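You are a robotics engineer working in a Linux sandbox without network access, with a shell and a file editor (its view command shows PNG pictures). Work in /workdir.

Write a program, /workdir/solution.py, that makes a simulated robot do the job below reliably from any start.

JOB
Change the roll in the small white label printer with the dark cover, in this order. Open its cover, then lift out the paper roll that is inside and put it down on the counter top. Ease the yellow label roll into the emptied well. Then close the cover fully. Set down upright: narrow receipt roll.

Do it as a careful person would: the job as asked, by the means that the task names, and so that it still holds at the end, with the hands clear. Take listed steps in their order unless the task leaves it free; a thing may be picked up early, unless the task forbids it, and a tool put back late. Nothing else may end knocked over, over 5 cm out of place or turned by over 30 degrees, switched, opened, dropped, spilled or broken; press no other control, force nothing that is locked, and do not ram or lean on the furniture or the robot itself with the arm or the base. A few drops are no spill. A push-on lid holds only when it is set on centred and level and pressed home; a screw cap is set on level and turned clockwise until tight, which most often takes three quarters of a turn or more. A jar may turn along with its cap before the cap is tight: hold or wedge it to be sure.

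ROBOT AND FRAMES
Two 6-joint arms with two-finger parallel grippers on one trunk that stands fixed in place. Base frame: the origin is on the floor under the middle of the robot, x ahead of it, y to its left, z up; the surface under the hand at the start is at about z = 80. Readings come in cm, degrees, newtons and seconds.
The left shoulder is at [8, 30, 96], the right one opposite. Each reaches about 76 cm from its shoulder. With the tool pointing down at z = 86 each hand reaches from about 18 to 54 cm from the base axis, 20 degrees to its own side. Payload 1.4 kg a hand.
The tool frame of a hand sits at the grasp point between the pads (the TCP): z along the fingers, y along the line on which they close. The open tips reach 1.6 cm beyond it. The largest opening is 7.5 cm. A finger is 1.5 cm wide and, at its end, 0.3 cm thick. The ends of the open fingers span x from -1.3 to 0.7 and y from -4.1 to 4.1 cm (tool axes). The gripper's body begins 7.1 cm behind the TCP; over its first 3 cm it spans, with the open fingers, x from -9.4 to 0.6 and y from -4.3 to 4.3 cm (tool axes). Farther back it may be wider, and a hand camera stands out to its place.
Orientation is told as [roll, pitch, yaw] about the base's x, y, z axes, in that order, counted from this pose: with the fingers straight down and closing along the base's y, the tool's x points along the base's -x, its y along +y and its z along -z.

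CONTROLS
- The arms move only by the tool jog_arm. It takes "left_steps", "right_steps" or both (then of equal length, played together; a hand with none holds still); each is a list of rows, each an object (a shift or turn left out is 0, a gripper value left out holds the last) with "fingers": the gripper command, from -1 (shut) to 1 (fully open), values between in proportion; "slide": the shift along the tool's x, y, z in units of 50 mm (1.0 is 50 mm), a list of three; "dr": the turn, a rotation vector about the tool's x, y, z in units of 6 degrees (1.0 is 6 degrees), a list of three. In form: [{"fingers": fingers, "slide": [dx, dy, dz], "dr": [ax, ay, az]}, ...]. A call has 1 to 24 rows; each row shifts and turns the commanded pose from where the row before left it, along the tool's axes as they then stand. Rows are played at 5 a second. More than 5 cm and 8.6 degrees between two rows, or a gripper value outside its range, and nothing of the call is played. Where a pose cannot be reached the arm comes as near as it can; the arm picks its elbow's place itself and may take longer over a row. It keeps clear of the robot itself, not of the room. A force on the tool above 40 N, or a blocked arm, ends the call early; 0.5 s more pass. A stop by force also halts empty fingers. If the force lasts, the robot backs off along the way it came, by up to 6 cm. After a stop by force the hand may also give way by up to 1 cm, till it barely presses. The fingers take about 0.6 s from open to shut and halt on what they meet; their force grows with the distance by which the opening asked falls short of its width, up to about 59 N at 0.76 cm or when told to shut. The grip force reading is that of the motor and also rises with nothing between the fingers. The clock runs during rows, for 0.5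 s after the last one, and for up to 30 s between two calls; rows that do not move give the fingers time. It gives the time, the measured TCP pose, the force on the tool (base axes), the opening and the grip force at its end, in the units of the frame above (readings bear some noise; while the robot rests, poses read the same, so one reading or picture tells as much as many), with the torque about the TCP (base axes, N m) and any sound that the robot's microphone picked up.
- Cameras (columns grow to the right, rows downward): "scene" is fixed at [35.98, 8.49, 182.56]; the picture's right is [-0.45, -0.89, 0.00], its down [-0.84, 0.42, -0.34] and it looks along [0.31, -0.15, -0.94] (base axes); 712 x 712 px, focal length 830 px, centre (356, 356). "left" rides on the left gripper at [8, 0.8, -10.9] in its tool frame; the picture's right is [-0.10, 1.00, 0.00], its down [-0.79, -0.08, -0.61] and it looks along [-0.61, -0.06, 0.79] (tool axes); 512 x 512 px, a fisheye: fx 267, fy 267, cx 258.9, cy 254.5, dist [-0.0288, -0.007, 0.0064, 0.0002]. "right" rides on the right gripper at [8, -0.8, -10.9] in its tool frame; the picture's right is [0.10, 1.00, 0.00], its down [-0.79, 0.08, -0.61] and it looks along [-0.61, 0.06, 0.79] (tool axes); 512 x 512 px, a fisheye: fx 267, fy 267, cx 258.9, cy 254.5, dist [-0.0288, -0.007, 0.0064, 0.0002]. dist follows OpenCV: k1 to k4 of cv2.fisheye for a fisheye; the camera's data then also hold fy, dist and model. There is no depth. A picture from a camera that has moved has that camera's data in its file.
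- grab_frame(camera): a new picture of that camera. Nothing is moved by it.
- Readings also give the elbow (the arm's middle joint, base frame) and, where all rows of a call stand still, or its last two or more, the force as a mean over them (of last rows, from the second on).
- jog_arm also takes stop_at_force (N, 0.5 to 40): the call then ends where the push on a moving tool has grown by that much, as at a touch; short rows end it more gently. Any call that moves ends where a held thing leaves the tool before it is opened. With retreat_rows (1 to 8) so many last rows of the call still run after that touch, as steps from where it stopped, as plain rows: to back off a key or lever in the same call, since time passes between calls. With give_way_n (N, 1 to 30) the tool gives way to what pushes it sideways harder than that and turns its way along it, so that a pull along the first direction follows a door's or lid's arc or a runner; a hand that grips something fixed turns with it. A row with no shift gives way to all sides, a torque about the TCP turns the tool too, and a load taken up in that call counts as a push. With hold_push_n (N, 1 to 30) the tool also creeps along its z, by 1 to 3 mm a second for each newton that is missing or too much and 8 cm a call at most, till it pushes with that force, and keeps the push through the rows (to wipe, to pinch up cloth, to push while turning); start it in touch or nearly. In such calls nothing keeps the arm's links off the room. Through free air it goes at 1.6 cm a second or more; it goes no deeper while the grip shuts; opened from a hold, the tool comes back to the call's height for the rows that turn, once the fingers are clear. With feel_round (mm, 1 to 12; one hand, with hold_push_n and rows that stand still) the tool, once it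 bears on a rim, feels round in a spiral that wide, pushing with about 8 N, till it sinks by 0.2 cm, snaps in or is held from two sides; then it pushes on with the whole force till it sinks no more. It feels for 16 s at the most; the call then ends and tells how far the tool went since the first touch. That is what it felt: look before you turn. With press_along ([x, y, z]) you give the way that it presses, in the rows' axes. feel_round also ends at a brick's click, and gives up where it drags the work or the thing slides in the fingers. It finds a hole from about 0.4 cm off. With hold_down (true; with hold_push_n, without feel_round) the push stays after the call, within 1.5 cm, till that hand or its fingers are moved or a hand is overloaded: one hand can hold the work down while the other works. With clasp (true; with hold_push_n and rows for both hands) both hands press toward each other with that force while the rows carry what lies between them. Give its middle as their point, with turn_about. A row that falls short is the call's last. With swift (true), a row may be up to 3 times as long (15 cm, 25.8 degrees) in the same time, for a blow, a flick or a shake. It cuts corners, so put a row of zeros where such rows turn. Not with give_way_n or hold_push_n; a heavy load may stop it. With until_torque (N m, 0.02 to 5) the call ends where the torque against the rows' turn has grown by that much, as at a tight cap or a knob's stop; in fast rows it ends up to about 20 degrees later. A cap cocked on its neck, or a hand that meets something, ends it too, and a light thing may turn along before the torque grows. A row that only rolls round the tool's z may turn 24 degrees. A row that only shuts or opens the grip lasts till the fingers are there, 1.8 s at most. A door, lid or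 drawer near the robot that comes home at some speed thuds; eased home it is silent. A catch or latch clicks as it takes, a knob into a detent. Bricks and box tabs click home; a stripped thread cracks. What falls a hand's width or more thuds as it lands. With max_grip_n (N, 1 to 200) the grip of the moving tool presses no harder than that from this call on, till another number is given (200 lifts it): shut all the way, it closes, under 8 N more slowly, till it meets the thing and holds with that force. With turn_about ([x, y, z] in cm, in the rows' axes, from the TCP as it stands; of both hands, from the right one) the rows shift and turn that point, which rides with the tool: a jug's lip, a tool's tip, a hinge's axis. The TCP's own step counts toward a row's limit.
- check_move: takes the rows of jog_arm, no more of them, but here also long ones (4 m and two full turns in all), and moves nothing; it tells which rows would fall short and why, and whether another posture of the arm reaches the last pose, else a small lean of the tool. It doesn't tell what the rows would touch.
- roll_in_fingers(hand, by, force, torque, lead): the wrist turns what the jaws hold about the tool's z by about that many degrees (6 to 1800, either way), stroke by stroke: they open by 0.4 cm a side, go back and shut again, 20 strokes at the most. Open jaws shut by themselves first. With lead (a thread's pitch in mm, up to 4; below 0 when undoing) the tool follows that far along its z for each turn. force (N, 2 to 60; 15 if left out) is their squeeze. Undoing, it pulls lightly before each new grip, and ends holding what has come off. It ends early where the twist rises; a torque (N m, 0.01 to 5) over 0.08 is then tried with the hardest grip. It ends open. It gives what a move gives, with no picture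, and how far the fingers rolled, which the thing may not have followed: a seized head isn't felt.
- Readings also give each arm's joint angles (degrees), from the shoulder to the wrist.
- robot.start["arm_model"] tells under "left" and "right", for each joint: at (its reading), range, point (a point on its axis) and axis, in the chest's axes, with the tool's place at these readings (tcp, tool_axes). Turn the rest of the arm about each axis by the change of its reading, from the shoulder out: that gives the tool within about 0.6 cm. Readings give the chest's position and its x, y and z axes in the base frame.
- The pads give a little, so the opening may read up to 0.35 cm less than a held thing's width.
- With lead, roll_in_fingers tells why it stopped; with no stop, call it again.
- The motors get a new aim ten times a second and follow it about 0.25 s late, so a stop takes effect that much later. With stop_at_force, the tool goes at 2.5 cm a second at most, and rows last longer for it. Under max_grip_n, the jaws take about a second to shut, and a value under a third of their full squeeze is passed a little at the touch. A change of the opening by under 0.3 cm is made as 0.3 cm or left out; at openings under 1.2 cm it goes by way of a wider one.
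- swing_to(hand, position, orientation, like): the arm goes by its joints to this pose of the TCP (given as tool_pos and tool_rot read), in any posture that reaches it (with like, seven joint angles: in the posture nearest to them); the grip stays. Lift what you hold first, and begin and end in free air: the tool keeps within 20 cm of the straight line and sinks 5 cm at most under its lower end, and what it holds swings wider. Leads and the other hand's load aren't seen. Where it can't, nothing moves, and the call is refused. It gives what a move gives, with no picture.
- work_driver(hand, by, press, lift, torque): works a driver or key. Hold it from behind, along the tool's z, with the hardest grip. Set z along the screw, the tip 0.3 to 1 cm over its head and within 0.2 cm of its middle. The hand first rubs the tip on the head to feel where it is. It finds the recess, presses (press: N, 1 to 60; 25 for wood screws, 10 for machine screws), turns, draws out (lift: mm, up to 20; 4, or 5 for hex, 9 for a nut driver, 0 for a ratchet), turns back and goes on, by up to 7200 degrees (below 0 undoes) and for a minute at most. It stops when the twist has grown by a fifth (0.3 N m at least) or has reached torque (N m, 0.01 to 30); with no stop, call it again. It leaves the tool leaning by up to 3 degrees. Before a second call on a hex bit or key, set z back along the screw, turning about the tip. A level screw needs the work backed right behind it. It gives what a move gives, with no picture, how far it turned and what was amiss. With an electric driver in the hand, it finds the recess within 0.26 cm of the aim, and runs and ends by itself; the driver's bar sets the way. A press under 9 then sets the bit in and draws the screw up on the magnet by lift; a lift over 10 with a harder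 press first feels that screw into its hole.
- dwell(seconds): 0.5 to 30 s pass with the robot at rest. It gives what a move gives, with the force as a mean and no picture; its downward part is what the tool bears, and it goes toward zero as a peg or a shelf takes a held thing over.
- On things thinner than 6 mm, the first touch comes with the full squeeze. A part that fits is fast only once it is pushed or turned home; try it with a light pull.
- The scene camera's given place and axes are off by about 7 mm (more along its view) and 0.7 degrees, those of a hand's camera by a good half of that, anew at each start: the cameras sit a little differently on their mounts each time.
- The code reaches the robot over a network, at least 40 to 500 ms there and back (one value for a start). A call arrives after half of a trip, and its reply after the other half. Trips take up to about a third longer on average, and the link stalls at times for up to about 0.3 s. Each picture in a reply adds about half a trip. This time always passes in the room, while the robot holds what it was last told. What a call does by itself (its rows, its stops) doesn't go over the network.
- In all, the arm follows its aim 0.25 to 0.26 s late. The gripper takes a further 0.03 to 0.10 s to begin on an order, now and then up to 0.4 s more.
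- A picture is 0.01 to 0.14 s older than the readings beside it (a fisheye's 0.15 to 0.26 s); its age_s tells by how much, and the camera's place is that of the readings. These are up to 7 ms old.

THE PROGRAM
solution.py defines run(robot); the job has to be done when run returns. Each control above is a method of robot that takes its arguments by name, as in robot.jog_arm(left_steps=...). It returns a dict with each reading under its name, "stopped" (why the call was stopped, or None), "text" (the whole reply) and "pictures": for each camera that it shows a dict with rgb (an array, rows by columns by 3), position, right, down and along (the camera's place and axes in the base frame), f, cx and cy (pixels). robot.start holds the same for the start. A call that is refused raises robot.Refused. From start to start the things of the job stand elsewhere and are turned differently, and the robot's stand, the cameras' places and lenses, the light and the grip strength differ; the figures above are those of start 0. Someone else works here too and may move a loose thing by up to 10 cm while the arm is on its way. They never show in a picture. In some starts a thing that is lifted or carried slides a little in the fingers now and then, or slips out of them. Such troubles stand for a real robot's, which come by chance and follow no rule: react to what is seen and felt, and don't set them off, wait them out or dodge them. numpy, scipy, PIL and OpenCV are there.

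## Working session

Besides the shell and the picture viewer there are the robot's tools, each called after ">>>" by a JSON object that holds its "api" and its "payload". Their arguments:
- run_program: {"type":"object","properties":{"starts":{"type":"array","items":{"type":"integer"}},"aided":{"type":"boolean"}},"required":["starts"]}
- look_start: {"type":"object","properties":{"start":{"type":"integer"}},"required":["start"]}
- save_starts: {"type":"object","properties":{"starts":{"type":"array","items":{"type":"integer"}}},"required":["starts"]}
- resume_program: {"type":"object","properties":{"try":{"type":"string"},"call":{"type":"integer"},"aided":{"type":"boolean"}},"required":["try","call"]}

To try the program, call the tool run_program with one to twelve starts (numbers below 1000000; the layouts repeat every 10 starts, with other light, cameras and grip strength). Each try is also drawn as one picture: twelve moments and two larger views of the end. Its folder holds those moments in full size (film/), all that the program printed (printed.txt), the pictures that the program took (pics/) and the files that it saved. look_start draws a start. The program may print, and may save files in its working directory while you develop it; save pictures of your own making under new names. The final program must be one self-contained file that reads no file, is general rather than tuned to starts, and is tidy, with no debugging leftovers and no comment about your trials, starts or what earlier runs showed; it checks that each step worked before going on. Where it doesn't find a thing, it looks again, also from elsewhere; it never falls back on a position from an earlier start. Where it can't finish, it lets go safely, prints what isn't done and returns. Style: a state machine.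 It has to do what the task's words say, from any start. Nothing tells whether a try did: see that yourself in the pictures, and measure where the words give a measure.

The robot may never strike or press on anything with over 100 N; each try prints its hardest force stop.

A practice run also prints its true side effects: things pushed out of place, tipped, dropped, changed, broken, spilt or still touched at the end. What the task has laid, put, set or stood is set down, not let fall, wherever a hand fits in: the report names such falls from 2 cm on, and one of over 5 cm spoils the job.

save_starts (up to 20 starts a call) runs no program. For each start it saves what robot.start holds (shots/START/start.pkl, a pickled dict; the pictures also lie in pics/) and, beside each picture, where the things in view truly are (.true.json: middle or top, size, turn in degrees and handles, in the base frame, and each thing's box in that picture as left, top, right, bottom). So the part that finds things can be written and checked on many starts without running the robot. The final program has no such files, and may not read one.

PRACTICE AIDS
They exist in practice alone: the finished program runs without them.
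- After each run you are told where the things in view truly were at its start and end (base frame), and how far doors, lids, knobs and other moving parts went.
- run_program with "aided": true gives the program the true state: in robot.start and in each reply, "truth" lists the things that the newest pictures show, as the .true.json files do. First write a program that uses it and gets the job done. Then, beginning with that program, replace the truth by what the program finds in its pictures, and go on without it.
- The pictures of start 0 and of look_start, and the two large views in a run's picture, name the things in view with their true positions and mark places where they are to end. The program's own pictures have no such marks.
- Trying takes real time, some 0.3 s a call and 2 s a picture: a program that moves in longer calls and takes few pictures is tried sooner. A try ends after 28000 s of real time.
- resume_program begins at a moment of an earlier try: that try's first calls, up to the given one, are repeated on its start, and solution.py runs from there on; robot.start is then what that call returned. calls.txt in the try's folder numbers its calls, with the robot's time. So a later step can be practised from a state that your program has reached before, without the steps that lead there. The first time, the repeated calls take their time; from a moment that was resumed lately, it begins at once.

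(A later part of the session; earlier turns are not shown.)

```bash
cd /workdir; cat dev/mk.sh; cat dev/sum.sh; wc -l dev/main.py; sed -n 1,420p dev/main.py
```

```text
#!/bin/bash
# builds a practice solution; env: DROPS (forced drops per roll), FLIP, CORNER, RESUME=run:call, EXTRA=file
cd /workdir; cat dev/main.py dev/wrap.py $EXTRA | sed "s/^_DROPS = 0/_DROPS = ${DROPS:-0}/; s/^_FLIP = 0/_FLIP = ${FLIP:-0}/; s/^_CORNER = 0/_CORNER = ${CORNER:-0}/; s/^_RESUME = ''/_RESUME = '$RESUME'/" > solution.py; python3 -m py_compile solution.py
#!/bin/bash
# short view of a run's log
for d in "$@"; do echo "#### $d"; grep -v '^    mv\|^  track.*True' /workdir/runs/$d*/out.txt | sed -E 's/^(== [a-z_]+ [0-9]+ t [0-9.]+).*/\1/; s/^(  cover [^P]*)P.*(lid.*)/\1\2/' | cut -c1-170; done
1295 dev/main.py
"""Changes the roll in the small white label printer with the dark cover.

One hand pries the cover open, stands the old roll on the counter, eases the yellow roll into the well,
draws the cover down and presses it home. Things are found by fitting their outlines to the pictures.
The printer also serves as the landmark that tells where the hand truly is.

Lengths are in cm, angles in degrees, forces in N.
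"""
import collections
import itertools

import cv2
import numpy as np
from scipy.spatial.transform import Rotation

X, Y, Z = np.eye(3)
COUNTER_Z = 80.0

# The printer's shape. Origin: the middle of the well, level with the top; x to the back, y to the left.
HEIGHT, WELL_DEPTH, WELL_HALF = 11.0, 5.0, 4.4
BODY = np.array([(-9.0, -15.42, -HEIGHT), (9.0, 6.58, 0.0)])
PANEL = np.array([(-8.16, -14.6, 0.05), (8.03, -6.95, 0.05)])
DISPLAY = np.array([(-3.24, -13.75, 0.18), (-1.5, -7.92, 0.18)])
SLOT = np.array([(-9.0, -4.44, -7.61), (-9.0, 4.57, -7.1)])
BAND = np.array([(-9.0, -14.8, -9.95), (-9.0, 5.9, -8.5)])
KEY = np.array([(-7.25, -12.55, 0.0), (-5.15, -9.15, 1.0)])
SWITCH = np.array([(3.7, -13.45, 0.0), (7.3, -11.25, 0.9)])
PLATE = np.array([(-5.46, -5.44, 0.29), (5.56, 5.44, 1.19)])
RISER = np.array([(-5.5, -3.47, 1.2), (-4.3, 3.47, 2.7)])
TAB = np.array([(-7.68, -3.47, 2.7), (-4.3, 3.47, 3.49)])
HINGE = np.array([5.6, 0.0, 0.7])
WALLS = [np.array([(-9.0, BODY[0, 1], -HEIGHT), (-4.8, BODY[1, 1], 0.0)]),
         np.array([BODY[0], (9.0, -4.7, 0.0)]), np.array([(-9.0, 4.7, -HEIGHT), BODY[1]]),
         np.array([(4.7, BODY[0, 1], -HEIGHT), BODY[1]])]
COVER_AJAR, COVER_OPEN, COVER_STOP = 1.5, 83.0, 88.0

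ROLL_RADIUS, ROLL_LENGTH = 2.2, 4.5
CORE_PLAY = 0.8  # how far the fingertips travel in a core before the roll follows
SEARCH_AREA = np.array([(-45.0, -45.0, -HEIGHT), (8.0, 45.0, 5.0)])  # in the printer's frame

# The gripper, in the tool's axes. A rib is a finger's (far edge in x, thickness in y) at a given z.
TOOL_DOWN = np.diag([-1.0, 1.0, -1.0])
FULL_OPENING, FINGER_EDGE = 7.5, 0.7
FINGER_RIBS = ((-1.4, 0.3, 1.65), (-2.9, 0.8, -1.0), (-5.3, 2.3, -4.8), (-6.0, 2.6, -7.0))
PALM = np.array([(-9.5, -5.2, -12.0), (0.9, 5.2, -7.0)])
CARRIAGE = np.array([(-9.5, -4.3, -7.0), (-6.0, 4.3, -4.8)])
TCP = np.zeros(3)
TIP = np.array([0.0, 0.0, 1.55])
TIP_CORNER = np.array([FINGER_EDGE, 0.0, 1.55])
JOINT_STIFFNESS = np.array([80.0, 80.0, 80.0, 10.0, 10.0, 10.0])  # N m per radian
JOINT_SLACK = np.array([0.15, 0.55, 0.35, 0.65, 0.25, 0.2])  # by how much friction makes each joint trail
ROLL_GRIP = 20.0

GREY = (0.3, 0.4, 0.3)


class Setback(Exception):
    """A step did not work out."""


# ---------------------------------------------------------------- geometry

def unit(v):
    return v / (np.linalg.norm(v, axis=-1, keepdims=True) + 1e-12)


def turn(vector):
    """Rotation matrix of a rotation vector."""
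    return cv2.Rodrigues(np.radians(np.asarray(vector, float)))[0]


def turn_of(matrix):
    """Rotation vector of a rotation matrix."""
    return np.degrees(Rotation.from_matrix(matrix).as_rotvec())


def turn_onto(axis):
    """A rotation matrix that takes Z to axis."""
    return turn(unit(np.cross(Z, axis) + 1e-9 * Y) * np.degrees(np.arccos(np.clip(axis[2], -1, 1))))


def aim(tilt, yaw=0.0, spin=0.0):
    """Tool axes: tilt 0 points down and 90 ahead; spin rolls about the fingers."""
    return turn(Z * yaw) @ turn(-Y * tilt) @ TOOL_DOWN @ turn(Z * spin)


def tilt_of(frame):
    return np.degrees(np.arccos(-frame.R[2, 2]))


def heading(vector):
    return np.degrees(np.arctan2(vector[1], vector[0]))


class Frame:
    """A rigid placement with origin p and axes R. Calling it carries points out of it."""

    def __init__(self, p=(0, 0, 0), R=np.eye(3)):
        self.p, self.R = np.array(p, float), R

    def __call__(self, points):
        return np.asarray(points, float) @ self.R.T + self.p

    def __matmul__(self, other):
        return Frame(self(other.p), self.R @ other.R)

    def __add__(self, shift):
        return Frame(self.p + shift, self.R)

    @property
    def inverse(self):
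        return Frame(-self.p @ self.R, self.R.T)

    def nudged(self, x):
        """Shifted by x[:3] and turned about its origin by x[3:], both in the outer axes."""
        return Frame(self.p + x[:3], turn(x[3:]) @ self.R)

    def nudge_to(self, other):
        return np.r_[other.p - self.p, turn_of(other.R @ self.R.T)]

    def edges(self, edges):
        """Carries edge samples (point, tangent, way to the brighter side) out of this frame."""
        out = edges @ self.R.T
        out[:, 0] += self.p
        return out


def behind(box, eye, points, margin=0.0):
    """Which points a box, grown by margin, hides from eye."""
    way = points - eye + 1e-9
    a, b = (box[0] - margin - eye) / way, (box[1] + margin - eye) / way
    enter, leave = np.minimum(a, b).max(1), np.maximum(a, b).min(1)
    return (enter < leave) & (leave > 0) & (enter < 1)


def box_distance(box, points):
    """Distance of points from a box, negative inside it."""
    beyond = np.maximum(box[0] - points, points - box[1])
    return np.linalg.norm(np.maximum(beyond, 0), axis=-1) + np.minimum(beyond.max(-1), 0)


def corners(*spans):
    return np.array(list(itertools.product(*spans)), float)


def finger_points(width, side):
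    return np.array([(x, side * (width / 2 + y), z)
                     for far, thickness, z in FINGER_RIBS for x in (far, FINGER_EDGE) for y in (0, thickness)])


def cover_frame(angle):
    return Frame(HINGE, turn(Y * angle)) @ Frame(-HINGE)


# ---------------------------------------------------------------- outlines
# An outline is an array of edge samples: a point, the tangent there and the way to the brighter side.

def line(a, b, brighter, count):
    a, b = np.array(a, float), np.array(b, float)
    share = (np.arange(count)[:, None] + 0.5) / count
    return np.stack(np.broadcast_arrays(a + share * (b - a), unit(b - a), np.array(brighter, float)), 1)


def arc(radius, z, start, end, outward, upward, count):
    angles = start + (np.arange(count) + 0.5) / count * (end - start)
    radial = np.c_[np.cos(angles), np.sin(angles), np.zeros(count)]
    return np.stack([radius * radial + z * Z, np.cross(Z, radial), outward * radial + upward * Z], 1)


def rectangle(box, outward, counts):
    """Outline of a flat box; outward is 1 where its surroundings are brighter, else -1."""
    low, high = box
    i, j = np.flatnonzero(high != low)
    out = []
    for along, across, count in ((i, j, counts[0]), (j, i, counts[1])):
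        step, side = np.eye(3)[along] * (high - low), outward * np.eye(3)[across]
        if count:
            out += [line(low, low + step, -side, count), line(high - step, high, side, count)]
    return np.concatenate(out)


def silhouette(box, radius, eye, outward, spacing=1.0):
    """Outline of a box with rounded edges, as seen from eye."""
    inner = box + [[radius], [-radius]]
    facing = np.array([eye < box[0], eye > box[1]])
    out = [np.zeros((0, 3, 3))]
    for along, a, b in itertools.product(range(3), (0, 1), (0, 1)):
        i, j = (along + 1) % 3, (along + 2) % 3
        if facing[a, i] != facing[b, j]:
            ends = inner.copy()
            ends[:, i], ends[:, j] = inner[a, i], inner[b, j]
            normal = unit(np.cross(np.eye(3)[along], ends[0] - eye))
            normal *= np.sign(normal[i] * (a - 0.5) + normal[j] * (b - 0.5))
            count = int(np.ceil((box[1, along] - box[0, along]) / spacing))
            out.append(line(*(ends + radius * normal), outward * normal, count))
    return np.concatenate(out)


def unhidden(edges, eye, boxes, frame=Frame(), margin=0.15):
    """The edge samples that none of the boxes hides; frame leads into the boxes' axes."""
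    hidden = [behind(box, frame(eye), frame(edges[:, 0]), margin) for box in boxes]
    return edges[~np.any(hidden, axis=0)]


def body_outline(eye, cover):
    upper = silhouette(BODY + [(0.14, 0.14, 0), (-0.14, -0.14, 0)], 0.17, eye, -1)
    lower = silhouette(BODY, 0.17, eye, -1)
    out = [upper[(upper[:, 0, 2] > -4.8) & (upper[:, 0, 0] < 8)],
           lower[(np.abs(lower[:, 0, 2] + 6.8) < 1.6) & (lower[:, 0, 0] < 8)]]
    if eye[2] > 1:
        out += [rectangle(PANEL, 1, (16, 10)), rectangle(DISPLAY, -1, (3, 8))]
    if eye[0] < -10:
        out += [rectangle(BAND, 1, (18, 0)), rectangle(SLOT, 1, (10, 1))]
        if eye[2] > 1 and cover > 20:
            out.append(line((-5.04, -4, 0), (-5.04, 4, 0), -X, 9))
    edges = unhidden(np.concatenate(out), eye, (KEY, SWITCH))
    return unhidden(edges, eye, (PLATE, RISER, TAB), cover_frame(cover).inverse)


def cover_outline(eye, cover):
    """In the cover's own axes. The tab is darker than the room but lighter than the plate.

    The plate's lower front edge is left out, as the rim of the well looks the same when the cover is ajar."""
    plate = unhidden(silhouette(PLATE, 0.15, eye, 1, 0.9), eye, (RISER, TAB))
    if cover < 20:
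        plate = plate[plate[:, 0, 0] > PLATE[0, 0] + 0.2]
    tab = unhidden(silhouette(TAB, 0.15, eye, 1, 0.5), eye, (RISER, PLATE))
    beyond = eye + 3 * (tab[:, 0] - eye)
    before_plate = behind(PLATE, eye, beyond, 0.15) | behind(RISER, eye, beyond, 0.15)
    tab[before_plate, 2] *= -1
    tab = tab[~before_plate | (tab[:, 0, 2] > TAB[1, 2] - 0.3)]
    return unhidden(np.concatenate([plate, tab]), eye, (BODY,), cover_frame(cover), -0.05)


def printer_outline(eye, cover):
    frame = cover_frame(cover)
    return np.concatenate([body_outline(eye, cover), frame.edges(cover_outline(frame.inverse(eye), cover))])


def roll_outline(eye, core):
    """About the roll's middle, with z along its core."""
    facing = np.arctan2(eye[1], eye[0])
    half = np.arccos(min(1.0, ROLL_RADIUS / max(np.hypot(eye[0], eye[1]), 1e-6)))
    out = []
    for side in (-1, 1):
        z = side * ROLL_LENGTH / 2
        if side * eye[2] > ROLL_LENGTH / 2:
            out.append(arc(ROLL_RADIUS, z, facing + half, facing + 2 * np.pi - half, -1, 0, 16))
            if side * (eye[2] - z) > 0.2 * np.linalg.norm(eye):
                out.append(arc(core, z, 0, 2 * np.pi, 1, 0, 14))
        elif half > 0.3:
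            out.append(arc(ROLL_RADIUS, z, facing - half, facing + half, 0, -side, 12))
        if half > 0.3:
            radial = turn(Z * np.degrees(facing + side * half)) @ X
            out.append(line(ROLL_RADIUS * radial - z * Z, ROLL_RADIUS * radial + z * Z, -radial, 9))
    return np.concatenate(out)


def finger_outline(width):
    out = []
    for side in (-1, 1):
        def at(x, y, z):
            return np.array([x, side * (width / 2 + y), z])
        out += [line(at(0.7, 0.325, 1.3), at(0.7, 0.73, -1.0), side * Y, 10),
                line(at(0.7, 1.03, -1.8), at(0.79, 2.18, -4.8), side * Y, 14),
                line(at(-1.26, 0.09, 1.2), at(-2.8, 0.09, -1.0), -side * Y, 8),
                line(at(-2.8, 0.09, -1.0), at(-3.91, 0.09, -2.8), -side * Y, 8),
                line(at(0.7, 0.13, 1.55), at(0.7, 0.17, 1.55), (0.6, 0, 0.8), 3)]
    return np.concatenate(out)


# ---------------------------------------------------------------- pictures

def sample(image, pixels, method=cv2.INTER_LINEAR):
    """Values of an image at an array of pixels; zero outside it."""
    shape = pixels.shape[:-1]
    grid = pixels.reshape(-1, shape[-1], 2).astype("f4")
    return cv2.remap(image, grid, None, method).reshape(shape + image.shape[2:])


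class View:
    """A picture with its lens and the place of its camera (axes: right, down, along)."""

    def __init__(self, picture):
        self.rgb = picture["rgb"].astype("f4")
        u, _, vt = np.linalg.svd(np.array([picture[k] for k in ("right", "down", "along")], float).T)
        self.frame = Frame(picture["position"], u @ vt)
        self.focal = np.array([picture["f"], picture.get("fy", picture["f"])], float)
        self.centre = np.array([picture["cx"], picture["cy"]], float)
        self.dist = picture["dist"] if picture.get("model") == "fisheye" else None
        self.free = np.pad(np.ones(np.array(self.rgb.shape[:2]) - 4, np.uint8), 2)
        if self.dist is not None:
            rows, columns = np.indices(self.free.shape)
            self.free[np.hypot(columns - self.centre[0], rows - self.centre[1]) > 1.04 * self.focal[0]] = 0

    def _spread(self, angle):
        return 1 + sum(k * angle ** (2 * i + 2) for i, k in enumerate(self.dist))

    def project(self, points):
        """Pixels of points given in the camera's axes."""
        if self.dist is None:
            return points[..., :2] / np.maximum(points[..., 2:], 0.1) * self.focal + self.centre
        radius = np.hypot(points[..., 0], points[..., 1]) + 1e-9
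        angle = np.minimum(np.arctan2(radius, points[..., 2]), 1.6)
        return points[..., :2] * (angle * self._spread(angle) / radius)[..., None] * self.focal + self.centre

    def on_level(self, pixel, z):
        """Where the ray of a pixel comes down to the height z, or None."""
        flat = (np.asarray(pixel, float) - self.centre) / self.focal
        ray = np.r_[flat, 1.0]
        if self.dist is not None:
            angle = bent = np.linalg.norm(flat)
            for _ in range(8):
                angle = bent / self._spread(angle)
            ray = np.r_[unit(flat) * np.sin(angle), np.cos(angle)]
        ray = self.frame.R @ ray
        return self.frame.p + ray * (z - self.frame.p[2]) / ray[2] if ray[2] < -0.05 else None

    def shows(self, points):
        """Which points (camera's axes) lie in the free part of the picture."""
        return sample(self.free, self.project(points), cv2.INTER_NEAREST) > 0

    def hide(self, points):
        """Takes the hull of some points (camera's axes) out of the free part."""
        hull = cv2.convexHull(self.project(points).astype("i4"))
        cv2.fillConvexPoly(self.free, hull, 0)
        cv2.polylines(self.free, [hull], True, 0, 7)

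    def slopes(self, mix, blur=1.0):
        """Gradient picture of a mix of the colour channels."""
        grey = cv2.GaussianBlur(self.rgb @ np.array(mix, "f4"), (0, 0), blur)
        return np.dstack([cv2.Sobel(grey, cv2.CV_32F, 1, 0), cv2.Sobel(grey, cv2.CV_32F, 0, 1)]) / 8

    def tints(self):
        """Pictures of log(red / green), log(blue / green) and green."""
        red, green, blue = cv2.split(cv2.GaussianBlur(self.rgb, (0, 0), 1.2) + 4)
        return np.log(red / green), np.log(blue / green), green

    def blobs(self, mask, least):
        """Middle pixels of the patches of a mask, largest first."""
        count, _, stats, middles = cv2.connectedComponentsWithStats(mask.astype(np.uint8) & self.free)
        return [middles[i] for i in sorted(range(1, count), key=lambda i: -stats[i, 4]) if stats[i, 4] >= least]

    def visible(self, outline, frame):
        """The free part of outline(eye) for a thing that stands at frame (camera's axes)."""
        edges = outline(frame.inverse.p)
        return edges[self.shows(frame(edges[:, 0]))] if len(edges) else edges

    def edge_pixels(self, edges):
        """Pixels of edge samples and their normals toward the brighter side."""
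        points = edges[:, 0]
        pixels = self.project(points)
        normals = unit(self.project(points + 0.01 * edges[:, 1]) - pixels)[:, ::-1] * [-1, 1]
        side = ((self.project(points + 0.01 * edges[:, 2]) - pixels) * normals).sum(1)
        return pixels, normals * np.sign(side)[:, None]


def seek_edges(slopes, pixels, normals, reach, least):
    """Offsets along the normals to the likeliest dark-to-bright step, and where there is one."""
    steps = np.arange(-reach - 0.5, reach + 0.51, 0.5)
    tangents = (normals[:, ::-1] * [-1, 1])[:, None]
    track = pixels[:, None] + steps[:, None] * normals[:, None]
    values = sum(sample(slopes, track + k * tangents, cv2.INTER_CUBIC) for k in (-1, 0, 1)) / 3
    rise, askew = (values * normals[:, None]).sum(-1), np.abs((values * tangents).sum(-1))
    mid = rise[:, 1:-1]
    peak = (mid >= rise[:, :-2]) & (mid > rise[:, 2:]) & (mid > least) & (mid > 1.5 * askew[:, 1:-1])
    merit = np.where(peak, np.sqrt(np.abs(mid)) * np.exp(-0.5 * (steps[1:-1] / reach) ** 2), 0)
    rows, best = np.arange(len(pixels)), merit.argmax(1)
    before, at, after = (rise[rows, best + k] for k in range(3))
    found = merit[rows, best] > 0
    offsets = steps[best + 1] + 0.25 * (before - after) / np.minimum(before - 2 * at + after, -1e-6)
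    return np.where(found, offsets, 0), found


def fit_outline(view, slopes, outline, place, sigma, reaches, x=None, least=2.0):
    """Moves a thing until its outline lies on the picture's edges.

    place(x) is its frame in the camera's axes, with x expected within sigma of zero.
    Returns x, the share of the samples that lie on an edge, and their number."""
    sigma = np.array(sigma, float)
    x = np.zeros(len(sigma)) if x is None else np.array(x, float)
    for reach in reaches:
        edges = view.visible(outline, place(x))
        if len(edges) < 8:
            return x, 0.0, 0
        pixels, normals = view.edge_pixels(place(x).edges(edges))
        offsets, found = seek_edges(slopes, pixels, normals, reach, least)
        moves = np.array([view.project(place(x + d)(edges[:, 0])) - pixels for d in np.diag(sigma / 100)])
        jacobian = 100 * (moves * normals).sum(-1).T
        step = np.zeros(len(x))
        for scale in (1.0, 0.5, 0.3, 0.25, 0.25):
            weights = found / (1 + ((offsets - jacobian @ step) / (scale * reach)) ** 2) ** 2
            normal = jacobian.T @ (jacobian * weights[:, None]) + np.eye(len(x))
            step = np.linalg.solve(normal, jacobian.T @ (weights * offsets) - x / sigma)
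        x += step * sigma
    on_edge = found & (np.abs(offsets - jacobian @ step) < 1.2)
    return x, on_edge.mean(), on_edge.sum()


def merit(share, count):
    """By how many the samples that lie on an edge outnumber those that don't."""
    return 2 * count - count / max(share, 0.01)


def best_shift(view, slopes, outline, frame, spread, full=4.0):
    """Swings a thing about the camera, by up to spread pixels, to where the edges best support it.

    Returns the support (0 to 1) and the swung frame."""
    edges = frame.edges(view.visible(outline, frame))
    if len(edges) < 12:
        return 0.0, frame
    steps = np.arange(-(spread // 3), spread // 3 + 1) * 3 / view.focal[0]
    sight = unit(edges[:, 0].mean(0))
    across = unit(np.cross(Y, sight))
    swings = Rotation.from_rotvec(corners(steps, steps) @ [across, np.cross(sight, across)]).as_matrix()
    pixels = view.project(edges[:, 0] @ swings.transpose(0, 2, 1))
    values = sample(slopes, pixels) * sample(view.free, pixels, cv2.INTER_NEAREST)[..., None]
    rise, size = (values * view.edge_pixels(edges)[1]).sum(-1), np.linalg.norm(values, axis=-1)
    support = (np.clip(rise / full, 0, 1) * (rise / (size + 1e-6)) ** 4).mean(1)
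    return support.max(), Frame(R=swings[support.argmax()]) @ frame
```

```bash
cd /workdir; sed -n 420,860p dev/main.py
```

```text
    return support.max(), Frame(R=swings[support.argmax()]) @ frame


def find_printer(view, cover):
    """The printer's frame, searched for round every green key and red switch in view, or None."""
    red, blue, green = view.tints()
    coarse, fine = view.slopes(GREY, 2.0), view.slopes(GREY)

    def outline(eye):
        return body_outline(eye, cover)

    guesses = []
    for mask, part in (((red < -0.35) & (blue < -0.1) & (green > 50), KEY), (red > 0.6, SWITCH)):
        for pixel in view.blobs(mask, 15)[:6]:
            point = view.on_level(pixel, COUNTER_Z + HEIGHT + part[1, 2])
            if point is None or np.linalg.norm(point[:2]) > 110:
                continue
            for yaw in range(-48, 49, 6):
                guess = Frame(point, turn(Z * yaw)) @ Frame(-part.mean(0) - Z * part[1, 2] / 2)
                support, seen = best_shift(view, coarse, outline, view.frame.inverse @ guess, 6)
                guesses.append((support, Frame((view.frame @ seen).p, guess.R)))
    best, most = None, 0.55
    for _, guess in sorted(guesses, key=lambda entry: -entry[0])[:4]:
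        def place(x):
            return view.frame.inverse @ guess.nudged(x)
        slack = 0.5 if view.dist is None else 3.0
        x, share, count = fit_outline(view, fine, outline, place, (2, 2, 1, slack, slack, 5), (8, 6, 4, 3, 2, 2))
        if share > most and count > 40:
            found = guess.nudged(x)
            best, most = Frame((*found.p[:2], COUNTER_Z + HEIGHT), turn(Z * heading(found.R[:, 0]))), share
    return best


class Roll:
    """One of the two rolls: how it looks and where it was last seen."""

    def __init__(self, name, core, mix, patches):
        self.name, self.core, self.mix, self.patches = name, core, mix, patches
        self.frame = None

    def outline(self, eye):
        return roll_outline(eye, self.core)

    @property
    def upright(self):
        return abs(self.frame.R[2, 2]) > 0.9

    def seen_at(self, frame):
        """Both ends look alike, so a roll that has toppled is taken to point its top the way it went."""
        if self.frame is not None and abs(frame.R[2, 2]) < 0.9:
            top = frame.p - self.frame.p if self.upright else self.frame.R[:, 2]
            if top[:2] @ frame.R[:2, 2] < 0:
                frame = frame @ Frame(R=turn(X * 180))
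        self.frame = frame


def yellow_patches(red, blue, green):
    return (-blue - 2 * red > 0.3) & (red > -0.15) & (green > 40)


def white_patches(red, blue, green):
    return (red - blue < 0.27) & (red > -0.15) & (green > 70)


def find_roll(view, roll, printer, hints=()):
    """The frame of a standing or lying roll, searched for at the hints and where its colour shows."""
    coarse, fine = view.slopes(roll.mix, 2.0), view.slopes(roll.mix, 1.2)
    patches = cv2.morphologyEx(roll.patches(*view.tints()).astype(np.uint8), cv2.MORPH_OPEN, np.ones((5, 5)))
    places = list(hints)
    for pixel in view.blobs(patches, 100)[:12]:
        for level in (COUNTER_Z, printer.p[2] - WELL_DEPTH, printer.p[2]):
            point = view.on_level(pixel, level + ROLL_RADIUS)
            if point is not None and support_level(printer, point) == level:
                places.append(point)
    places = [place for place in places if box_distance(SEARCH_AREA, printer.inverse(place)) < 1]
    attitudes = [np.eye(3)] + [turn(Z * yaw) @ turn(Y * 90) for yaw in range(0, 180, 20)]
    guesses = []
    for place, attitude in itertools.product(places, attitudes):
        guess = Frame((*place[:2], support_level(printer, place) + ROLL_RADIUS), attitude)

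        def outline(eye, into=printer.inverse @ guess):
            return unhidden(roll.outline(eye), eye, WALLS, into)

        spread = min(45, 2.5 * view.focal[0] / np.linalg.norm(guess.p - view.frame.p))
        support, seen = best_shift(view, coarse, outline, view.frame.inverse @ guess, spread, 1.5)
        point = view.on_level(view.project(seen.p), guess.p[2])
        if point is not None:
            guesses.append((support, Frame(point, attitude), outline))
    best, most = None, 10
    for _, guess, outline in sorted(guesses, key=lambda entry: -entry[0])[:6]:
        def place(x):
            return view.frame.inverse @ guess.nudged(x)
        x, share, count = fit_outline(view, fine, outline, place, (1, 1, 0.4, 1, 1, 10), (6, 4, 3, 2, 2), least=0.8)
        inside = place(x)(corners((-1.3, 0, 1.3), (-1.3, 0, 1.3), (-1.5, 0, 1.5)))
        tinted = sample(patches, view.project(inside), cv2.INTER_NEAREST)[view.shows(inside)]
        if share > 0.6 and merit(share, count) > most and tinted.sum() > 0.3 * len(tinted):
            best, most = guess.nudged(x), merit(share, count)
    return best


def refit_held_roll(view, roll, mount, seat):
    """The seat of a roll in the fingers, where it may have slid or swung, or None if that is not clear."""
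    coarse, fine = view.slopes(roll.mix, 2.0), view.slopes(roll.mix, 1.2)
    guesses = [seat]
    for swing in (0, -15, 15, -30, 30, -50, 50):
        swung = Frame(seat.p, turn(Y * swing) @ seat.R)
        shifted = mount(best_shift(view, coarse, roll.outline, mount.inverse @ swung, 36, 1.5)[1].p)
        guesses.append(Frame(shifted * (1, 0, 1), swung.R))
    best, most = None, 0.78
    for guess in guesses:
        x, share, count = fit_outline(view, fine, roll.outline, lambda x: mount.inverse @ guess.nudged(x),
                                      (0.6, 0.15, 0.6, 2, 8, 2), (10, 7, 5, 3, 2, 2), least=0.8)
        if share > most and count >= 20:
            best, most = guess.nudged(x), share + 0.05
    return best


def in_well(printer, point):
    return np.abs(printer.inverse(point)[:2]).max() < WELL_HALF


def support_level(printer, point):
    """Height of the surface that a thing at point rests on."""
    if in_well(printer, point):
        return printer.p[2] - WELL_DEPTH
    local = printer.inverse(point)[:2]
    return printer.p[2] if np.all((local > BODY[0, :2]) & (local < BODY[1, :2])) else COUNTER_Z


# ---------------------------------------------------------------- the arm

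class Chain:
    """The arm's kinematics, in the coordinates of its readings."""

    WEIGHTS = np.array([1, 1, 1, 0.3, 0.3, 0.3])

    def __init__(self, model, chest):
        movable = np.ptp(model["range"], axis=1) > 0
        self.zero, limits, points, axes = (np.array(model[k], float)[movable] for k in ("at", "range", "point", "axis"))
        self.limits = limits.T + [(3, 3, 28, 3, 3, 3), (-3, -3, -8, -3, -3, -3)]
        self.points, self.axes = chest(points), axes @ chest.R.T
        self.tool = chest @ Frame(model["tcp"], np.array(model["tool_axes"]).T)

    def forward(self, angles):
        """The tool's frame, and a point and the axis of each joint."""
        link, points, axes = Frame(), [], []
        for point, axis, angle in zip(self.points, self.axes, angles - self.zero):
            points.append(link(point))
            axes.append(link.R @ axis)
            swing = turn(axis * angle)
            link = link @ Frame(point - swing @ point, swing)
        return link @ self.tool, np.array(points), np.array(axes)

    def joint_step(self, angles, nudge):
        """The joint motion that nudges the tool."""
        tool, points, axes = self.forward(angles)
        jacobian = (self.WEIGHTS * np.c_[np.radians(np.cross(axes, tool.p - points)), axes]).T
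        return jacobian.T @ np.linalg.solve(jacobian @ jacobian.T + 1e-4 * np.eye(6), self.WEIGHTS * nudge)

    def solve(self, goal):
        """Joint angles for a tool frame with some room left in every joint, and whether they reach it."""
        angles = np.array([heading(goal.p - self.points[0]), 30, 90, 20, 90, 0])
        for _ in range(20):
            miss = self.forward(angles)[0].nudge_to(goal)
            if np.linalg.norm(self.WEIGHTS * miss) < 0.02:
                return angles, True
            step = self.joint_step(angles, miss)
            angles = np.clip(angles + step * min(1, 25 / np.abs(step).max()), *self.limits)
        return angles, False

    def command(self, start, goal, force, point):
        """The command that brings the soft, sticky joints from start to goal, to push there with a tool point."""
        angles, _ = self.solve(goal)
        tool, points, axes = self.forward(angles)
        lead = JOINT_SLACK * np.clip(self.joint_step(angles, start.nudge_to(goal)) / 0.3, -1, 1)
        torques = (np.cross(tool(point) - points, force) * axes).sum(1) / 100
        return self.forward(angles + lead + np.degrees(torques / JOINT_STIFFNESS))[0] @ tool.inverse @ goal


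class Arm:
    """One arm. Goals are true tool frames; error leads from the reading to the true frame."""

    def __init__(self, robot, hand):
        self.robot, self.hand, self.reply = robot, hand, robot.start
        chest = Frame(self.reply["chest position"], np.array(self.reply["chest axes"]).T)
        self.chain = Chain(self.reply["arm_model"][hand], chest)
        self.command = self.goal = self.reading
        self.error = np.zeros(6)
        self.lag = np.zeros(6)
        self.heard = ""
        self.mount = self.reading.inverse @ View(self.reply["pictures"][hand]).frame
        self.calibrated = False
        self.calibrate(self.reply["pictures"][hand])

    @property
    def reading(self):
        axes = Rotation.from_euler("xyz", self.reply[self.hand + "_tool_rot"], degrees=True).as_matrix()
        return Frame(self.reply[self.hand + "_tool_pos"], axes @ TOOL_DOWN)

    @property
    def tool(self):
        return self.reading.nudged(self.error)

    @property
    def width(self):
        return self.reply[self.hand + "_gripper_width"]

    def as_read(self, goal):
        return goal.nudged(-self.error)

    def bearing(self, point):
        return heading(point - self.chain.points[0])

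    def reaches(self, *goals):
        return all(self.chain.solve(self.as_read(goal))[1] for goal in goals)

    def within_reach(self, goal, point=TCP):
        """goal, tipped (or else turned ahead) about a point of the tool as little as the arm needs to get there."""
        axis = unit(np.cross(goal.R[:, 2] + 0.05 * unit(goal.p - self.chain.points[0]), Z))
        tips = np.outer(sorted(range(-40, 41, 2), key=abs), axis)
        turns = np.outer(np.linspace(0.1, 1, 10), turn_of(aim(55, self.bearing(goal.p)) @ goal.R.T))
        for swing in (*tips, *turns):
            tipped = Frame(goal(point), turn(swing) @ goal.R) @ Frame(-point)
            if self.reaches(tipped):
                return tipped
        raise Setback("a place is out of reach")

    def allowed(self, goal):
        """Whether the robot can hold the tool at goal without meeting itself."""
        step = self.command.inverse @ self.as_read(goal)
        row = {"slide": (step.p / 5).tolist(), "dr": (turn_of(step.R) / 6).tolist()}
        reply = self.robot.check_move(**{self.hand + "_steps": [row]})
        return "every row is in reach" in reply["text"]

    def hull(self, goal):
        """Points all over the open hand, its camera and the wrist's motor, with the tool at goal."""
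        parts = [corners(*(np.linspace(low, high, 5) for low, high in box.T)) for box in (PALM, CARRIAGE)]
        parts += [finger_points(FULL_OPENING, side) for side in (-1, 1)]
        parts.append(np.linspace(PALM[:, 2].min() * Z, self.mount.p, 5))
        parts.append(self.mount(corners(*[(-1.1, 1.1)] * 3)))
        tool, points, axes = self.chain.forward(self.chain.solve(self.as_read(goal))[0])
        parts.append(tool.inverse(points[4] - 2 * axes[4] + corners(*[(-3.5, 0, 3.5)] * 3)))
        return goal(np.concatenate(parts))

    def calibrate(self, picture):
        """Finds the camera's true seat on the hand from the outline of the open fingers."""
        view = View(picture)
        x, share, _ = fit_outline(view, view.slopes((0.4, 0.4, 0.2)), lambda eye: finger_outline(self.width),
                                  lambda x: self.mount.nudged(x).inverse, (0.8, 0.5, 0.8, 0.5, 0.5, 0.5),
                                  (14, 14, 10, 8, 6, 4, 3, 2, 2))
        if share > 0.7:
            self.mount, self.calibrated = self.mount.nudged(x), True

    def picture(self):
        return self.robot.grab_frame(camera=self.hand)["pictures"][self.hand]

    def view(self, picture=None):
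        """A picture of the hand's camera, with the gripper masked out."""
        view = View(picture or self.picture())
        view.frame = self.tool @ self.mount
        for part in (finger_points(self.width, -1), finger_points(self.width, 1), corners(*PALM.T)):
            view.hide(self.mount.inverse(part))
        return view

    def play(self, commands, opening=None, step=2.5, rest=True, **options):
        """Runs the commanded pose through frames, while the fingers go evenly to opening.

        step is the length of a row. The faster the move, the longer the arm is given to come to rest."""
        rows, at = [], self.command
        for command in commands:
            shift, twist = command.p - at.p, turn_of(at.R.T @ command.R)
            count = int(np.ceil(max(np.linalg.norm(shift) / step, np.linalg.norm(twist) / min(8, 3 * step), 1)))
            for _ in range(count):
                rows.append({"slide": (shift @ at.R / count / 5).tolist(), "dr": (twist / count / 6).tolist()})
                at = Frame(at.p + shift / count, at.R @ turn(twist / count))
        if opening is not None:
            for row, width in zip(rows, np.linspace(self.width, opening, len(rows) + 1)[1:]):
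                row["fingers"] = float(np.clip(2 * width / FULL_OPENING - 1, -1, 1))
        if rest:
            rows += [{"slide": [0.0, 0.0, 0.0]} for _ in range(int(np.ceil(1.5 * step)))]
        for first in range(0, len(rows), 24):
            self.reply = self.robot.jog_arm(**{self.hand + "_steps": rows[first:first + 24]}, **options)
            self.heard += str(self.reply.get("heard", ""))
            if self.reply["stopped"] or "out of reach" in self.reply["text"]:
                self.command, self.lag = self.reading, np.zeros(6)
                raise Setback(f"the move was cut short ({self.reply['stopped'] or 'out of reach'})")
        self.command = at

    def move(self, *goals, forces=None, point=TCP, **options):
        """A move that keeps the lag learnt so far; at each goal the tool's point pushes with its force."""
        goals = [self.within_reach(goal, point) for goal in goals]
        frames = [self.reading] + [self.as_read(goal) for goal in goals]
        forces = np.zeros((len(goals), 3)) if forces is None else forces
        self.goal = goals[-1]
        self.play([self.chain.command(start, goal, force, point).nudged(self.lag)
                   for start, goal, force in zip(frames, frames[1:], forces)], **options)

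    def travel(self, *goals, **options):
        """A move through free air. A wide miss means that the robot's command is not the one on record."""
        self.lag = np.zeros(6)
        self.move(*goals, **options)
        if self.miss > 2.5:
            self.command = self.command.nudged(self.goal.nudge_to(self.tool))

    @property
    def miss(self):
        return np.linalg.norm(self.goal.p - self.tool.p)

    def learn_lag(self):
        self.lag = np.clip(self.lag + 0.8 * self.tool.nudge_to(self.goal), -2, 2)

    def settle(self, goal, within=0.3, tries=2, point=TCP, **options):
        """Moves to goal and corrects the command until the tool is there."""
        self.move(goal, point=point, **options)
        for _ in range(tries):
            if self.miss > within:
                self.learn_lag()
                self.move(goal, point=point)

    def fingers(self, opening, force=200):
        self.play([self.command], opening, step=1.0, max_grip_n=force)


# ---------------------------------------------------------------- the job

def sink_depth(tilt):
    """How far below the rim the TCP may go before the fingers' thick part meets the well's sides."""
    return 3.3 * np.cos(np.radians(tilt)) - FINGER_EDGE * np.sin(np.radians(tilt))


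class Job:
    """The state machine. A state does one step, checks it, and returns the name of the next state."""

    TRIES = 8
    OPEN, STAND, LOAD, SHUT = STEPS = ("open the cover", "stand the old roll on the counter",
                                       "put the yellow roll into the well", "close the cover")

    def __init__(self, robot):
        self.robot = robot
        self.arm = None
        self.printer = None
        self.cover = 0.0
        self.old = Roll("old roll", 0.83, (-0.6, 0.0, 1.0), white_patches)
        self.new = Roll("yellow roll", 0.72, (-0.45, 1.0, -0.5), yellow_patches)
        self.held = None
        self.seat = None
        self.done = set()
        self.visits = collections.Counter()

    def run(self):
        state = "survey"
        while state != "finished":
            self.visits[state] += 1
            if self.visits[state] > self.TRIES * (2 if state in ("survey", "recover") else 1):
                state = "give_up"
            try:
                state = getattr(self, state)()
            except (Setback, self.robot.Refused) as setback:
                print(f"{state}: {setback}")
                state = "finished" if state == "give_up" else "recover"
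        left = [step for step in self.STEPS if step not in self.done]
        print("Not done: " + "; ".join(left) if left else "The roll is changed and the cover is shut.")

    def next_step(self):
        """The state that goes on from what is done and how the cover stands."""
        if self.LOAD in self.done:
            return "draw_cover" if self.cover > 8 else "latch_cover" if self.cover > COVER_AJAR else "check"
        if self.cover < COVER_OPEN - (7 if self.OPEN in self.done else 5):
            return "pry_cover" if self.cover < 6 else "swing_cover"
        self.done.add(self.OPEN)
        return "take_roll"

    @property
    def due(self):
        """The roll whose turn it is."""
        return self.new if self.STAND in self.done else self.old

    # ------------------------------------------------------------ poses

    def pose(self, point, tilt, spin=0.0, yaw=0.0, at=TCP):
        """The tool frame that puts the tool's point at onto a point of the printer's frame."""
        return self.printer @ Frame(point, aim(tilt, yaw, spin)) @ Frame(-at)

    def well_tilt(self):
        """Flat enough for the hand to clear the open cover and for the arm to reach into the well."""
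        return tilt_of(self.arm.within_reach(self.pose((0.5, 0, -1), 50)))

    def aloft(self, frame, height=6.0):
        """frame, raised to at least a height above the printer's top."""
        return frame + max(0.0, self.printer.p[2] + height - frame.p[2]) * Z

    def clearance(self, goal, roll):
        """How near the hand at goal comes to the counter, the printer and the other roll."""
        points = self.arm.hull(goal)
        gaps = [points[:, 2] - COUNTER_Z + 0.7, box_distance(BODY - 0.7 * Z, self.printer.inverse(points))]
        other = self.old if roll is self.new else self.new
        if other.frame is not None:
            gaps.append(box_distance(other.frame.p + [[-3.0], [3.0]], points))
        return np.min(gaps)

    def choose(self, goals, roll):
        """The first of some tool frames over the counter that is clear and can be reached from above."""
        for goal in goals:
            if self.clearance(goal, roll) > 0.9 and self.arm.reaches(goal, goal + 5 * Z) and self.arm.allowed(goal):
                return goal
        raise Setback(f"there is no room for the hand at the {roll.name}")

    def grasp(self, roll, axes):
        """The tool frame with these axes that takes a roll on the counter."""
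        if not roll.upright:
            return Frame(roll.frame.p + 0.3 * Z, axes)
        rise = WELL_DEPTH - ROLL_LENGTH / 2 - sink_depth(self.well_tilt())
        return Frame(roll.frame.p + rise * Z + 0.2 * axes[:, 2] * (1, 1, 0), axes)

    def plan_grasp(self, roll):
        """A standing roll is taken as it is to sit in the well; a lying one, if it can be, so that a tilt stands it up."""
        if roll.upright:
            yaws = self.arm.bearing(roll.frame.p) + np.array([0, 15, -15, 30, -30, 45, -45, 65, -65])
            options = itertools.product((min(self.well_tilt(), 54), 42, 30, 15), yaws)
        else:
            top = heading(roll.frame.R[:, 2])
            options = [(-26, top), (50, top + 180), (-18, top), (44, top + 180)]
            options += itertools.product((25, 10, 40, 0, 52), top + np.array([0, 180, 90, -90]))
        return self.choose((self.grasp(roll, aim(*option)) for option in options), roll).R

    def plan_placing(self, feet):
        """The tool frame that stands the held roll up, or else lays it crosswise for a better grip."""
        core, tilts = self.seat.R[:, 2], np.arange(-28, 55, 2)
        rises = np.array([(aim(tilt) @ core)[2] for tilt in tilts])
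        if rises.max() > 0.9:
            tilt, yaws = tilts[rises.argmax()], (0, 25, -25, 60, -60, 90, -90)
        elif abs(core[1]) > 0.7:
            tilt, yaws = 30, (0, 15, -15)
        else:
            tilt, yaws = tilts[np.abs(rises).argmin()], (90, -90, 75, -75)
        return self.choose((self.placing(foot, aim(tilt - less * np.sign(tilt), self.arm.bearing(foot) + yaw))
                            for less, foot, yaw in itertools.product((0, 6, 12), feet, yaws)), self.held)

    def placing(self, foot, axes):
        """The tool frame with these axes that brings the held roll down on a point."""
        rise = abs((axes @ self.seat.R)[2, 2])
```

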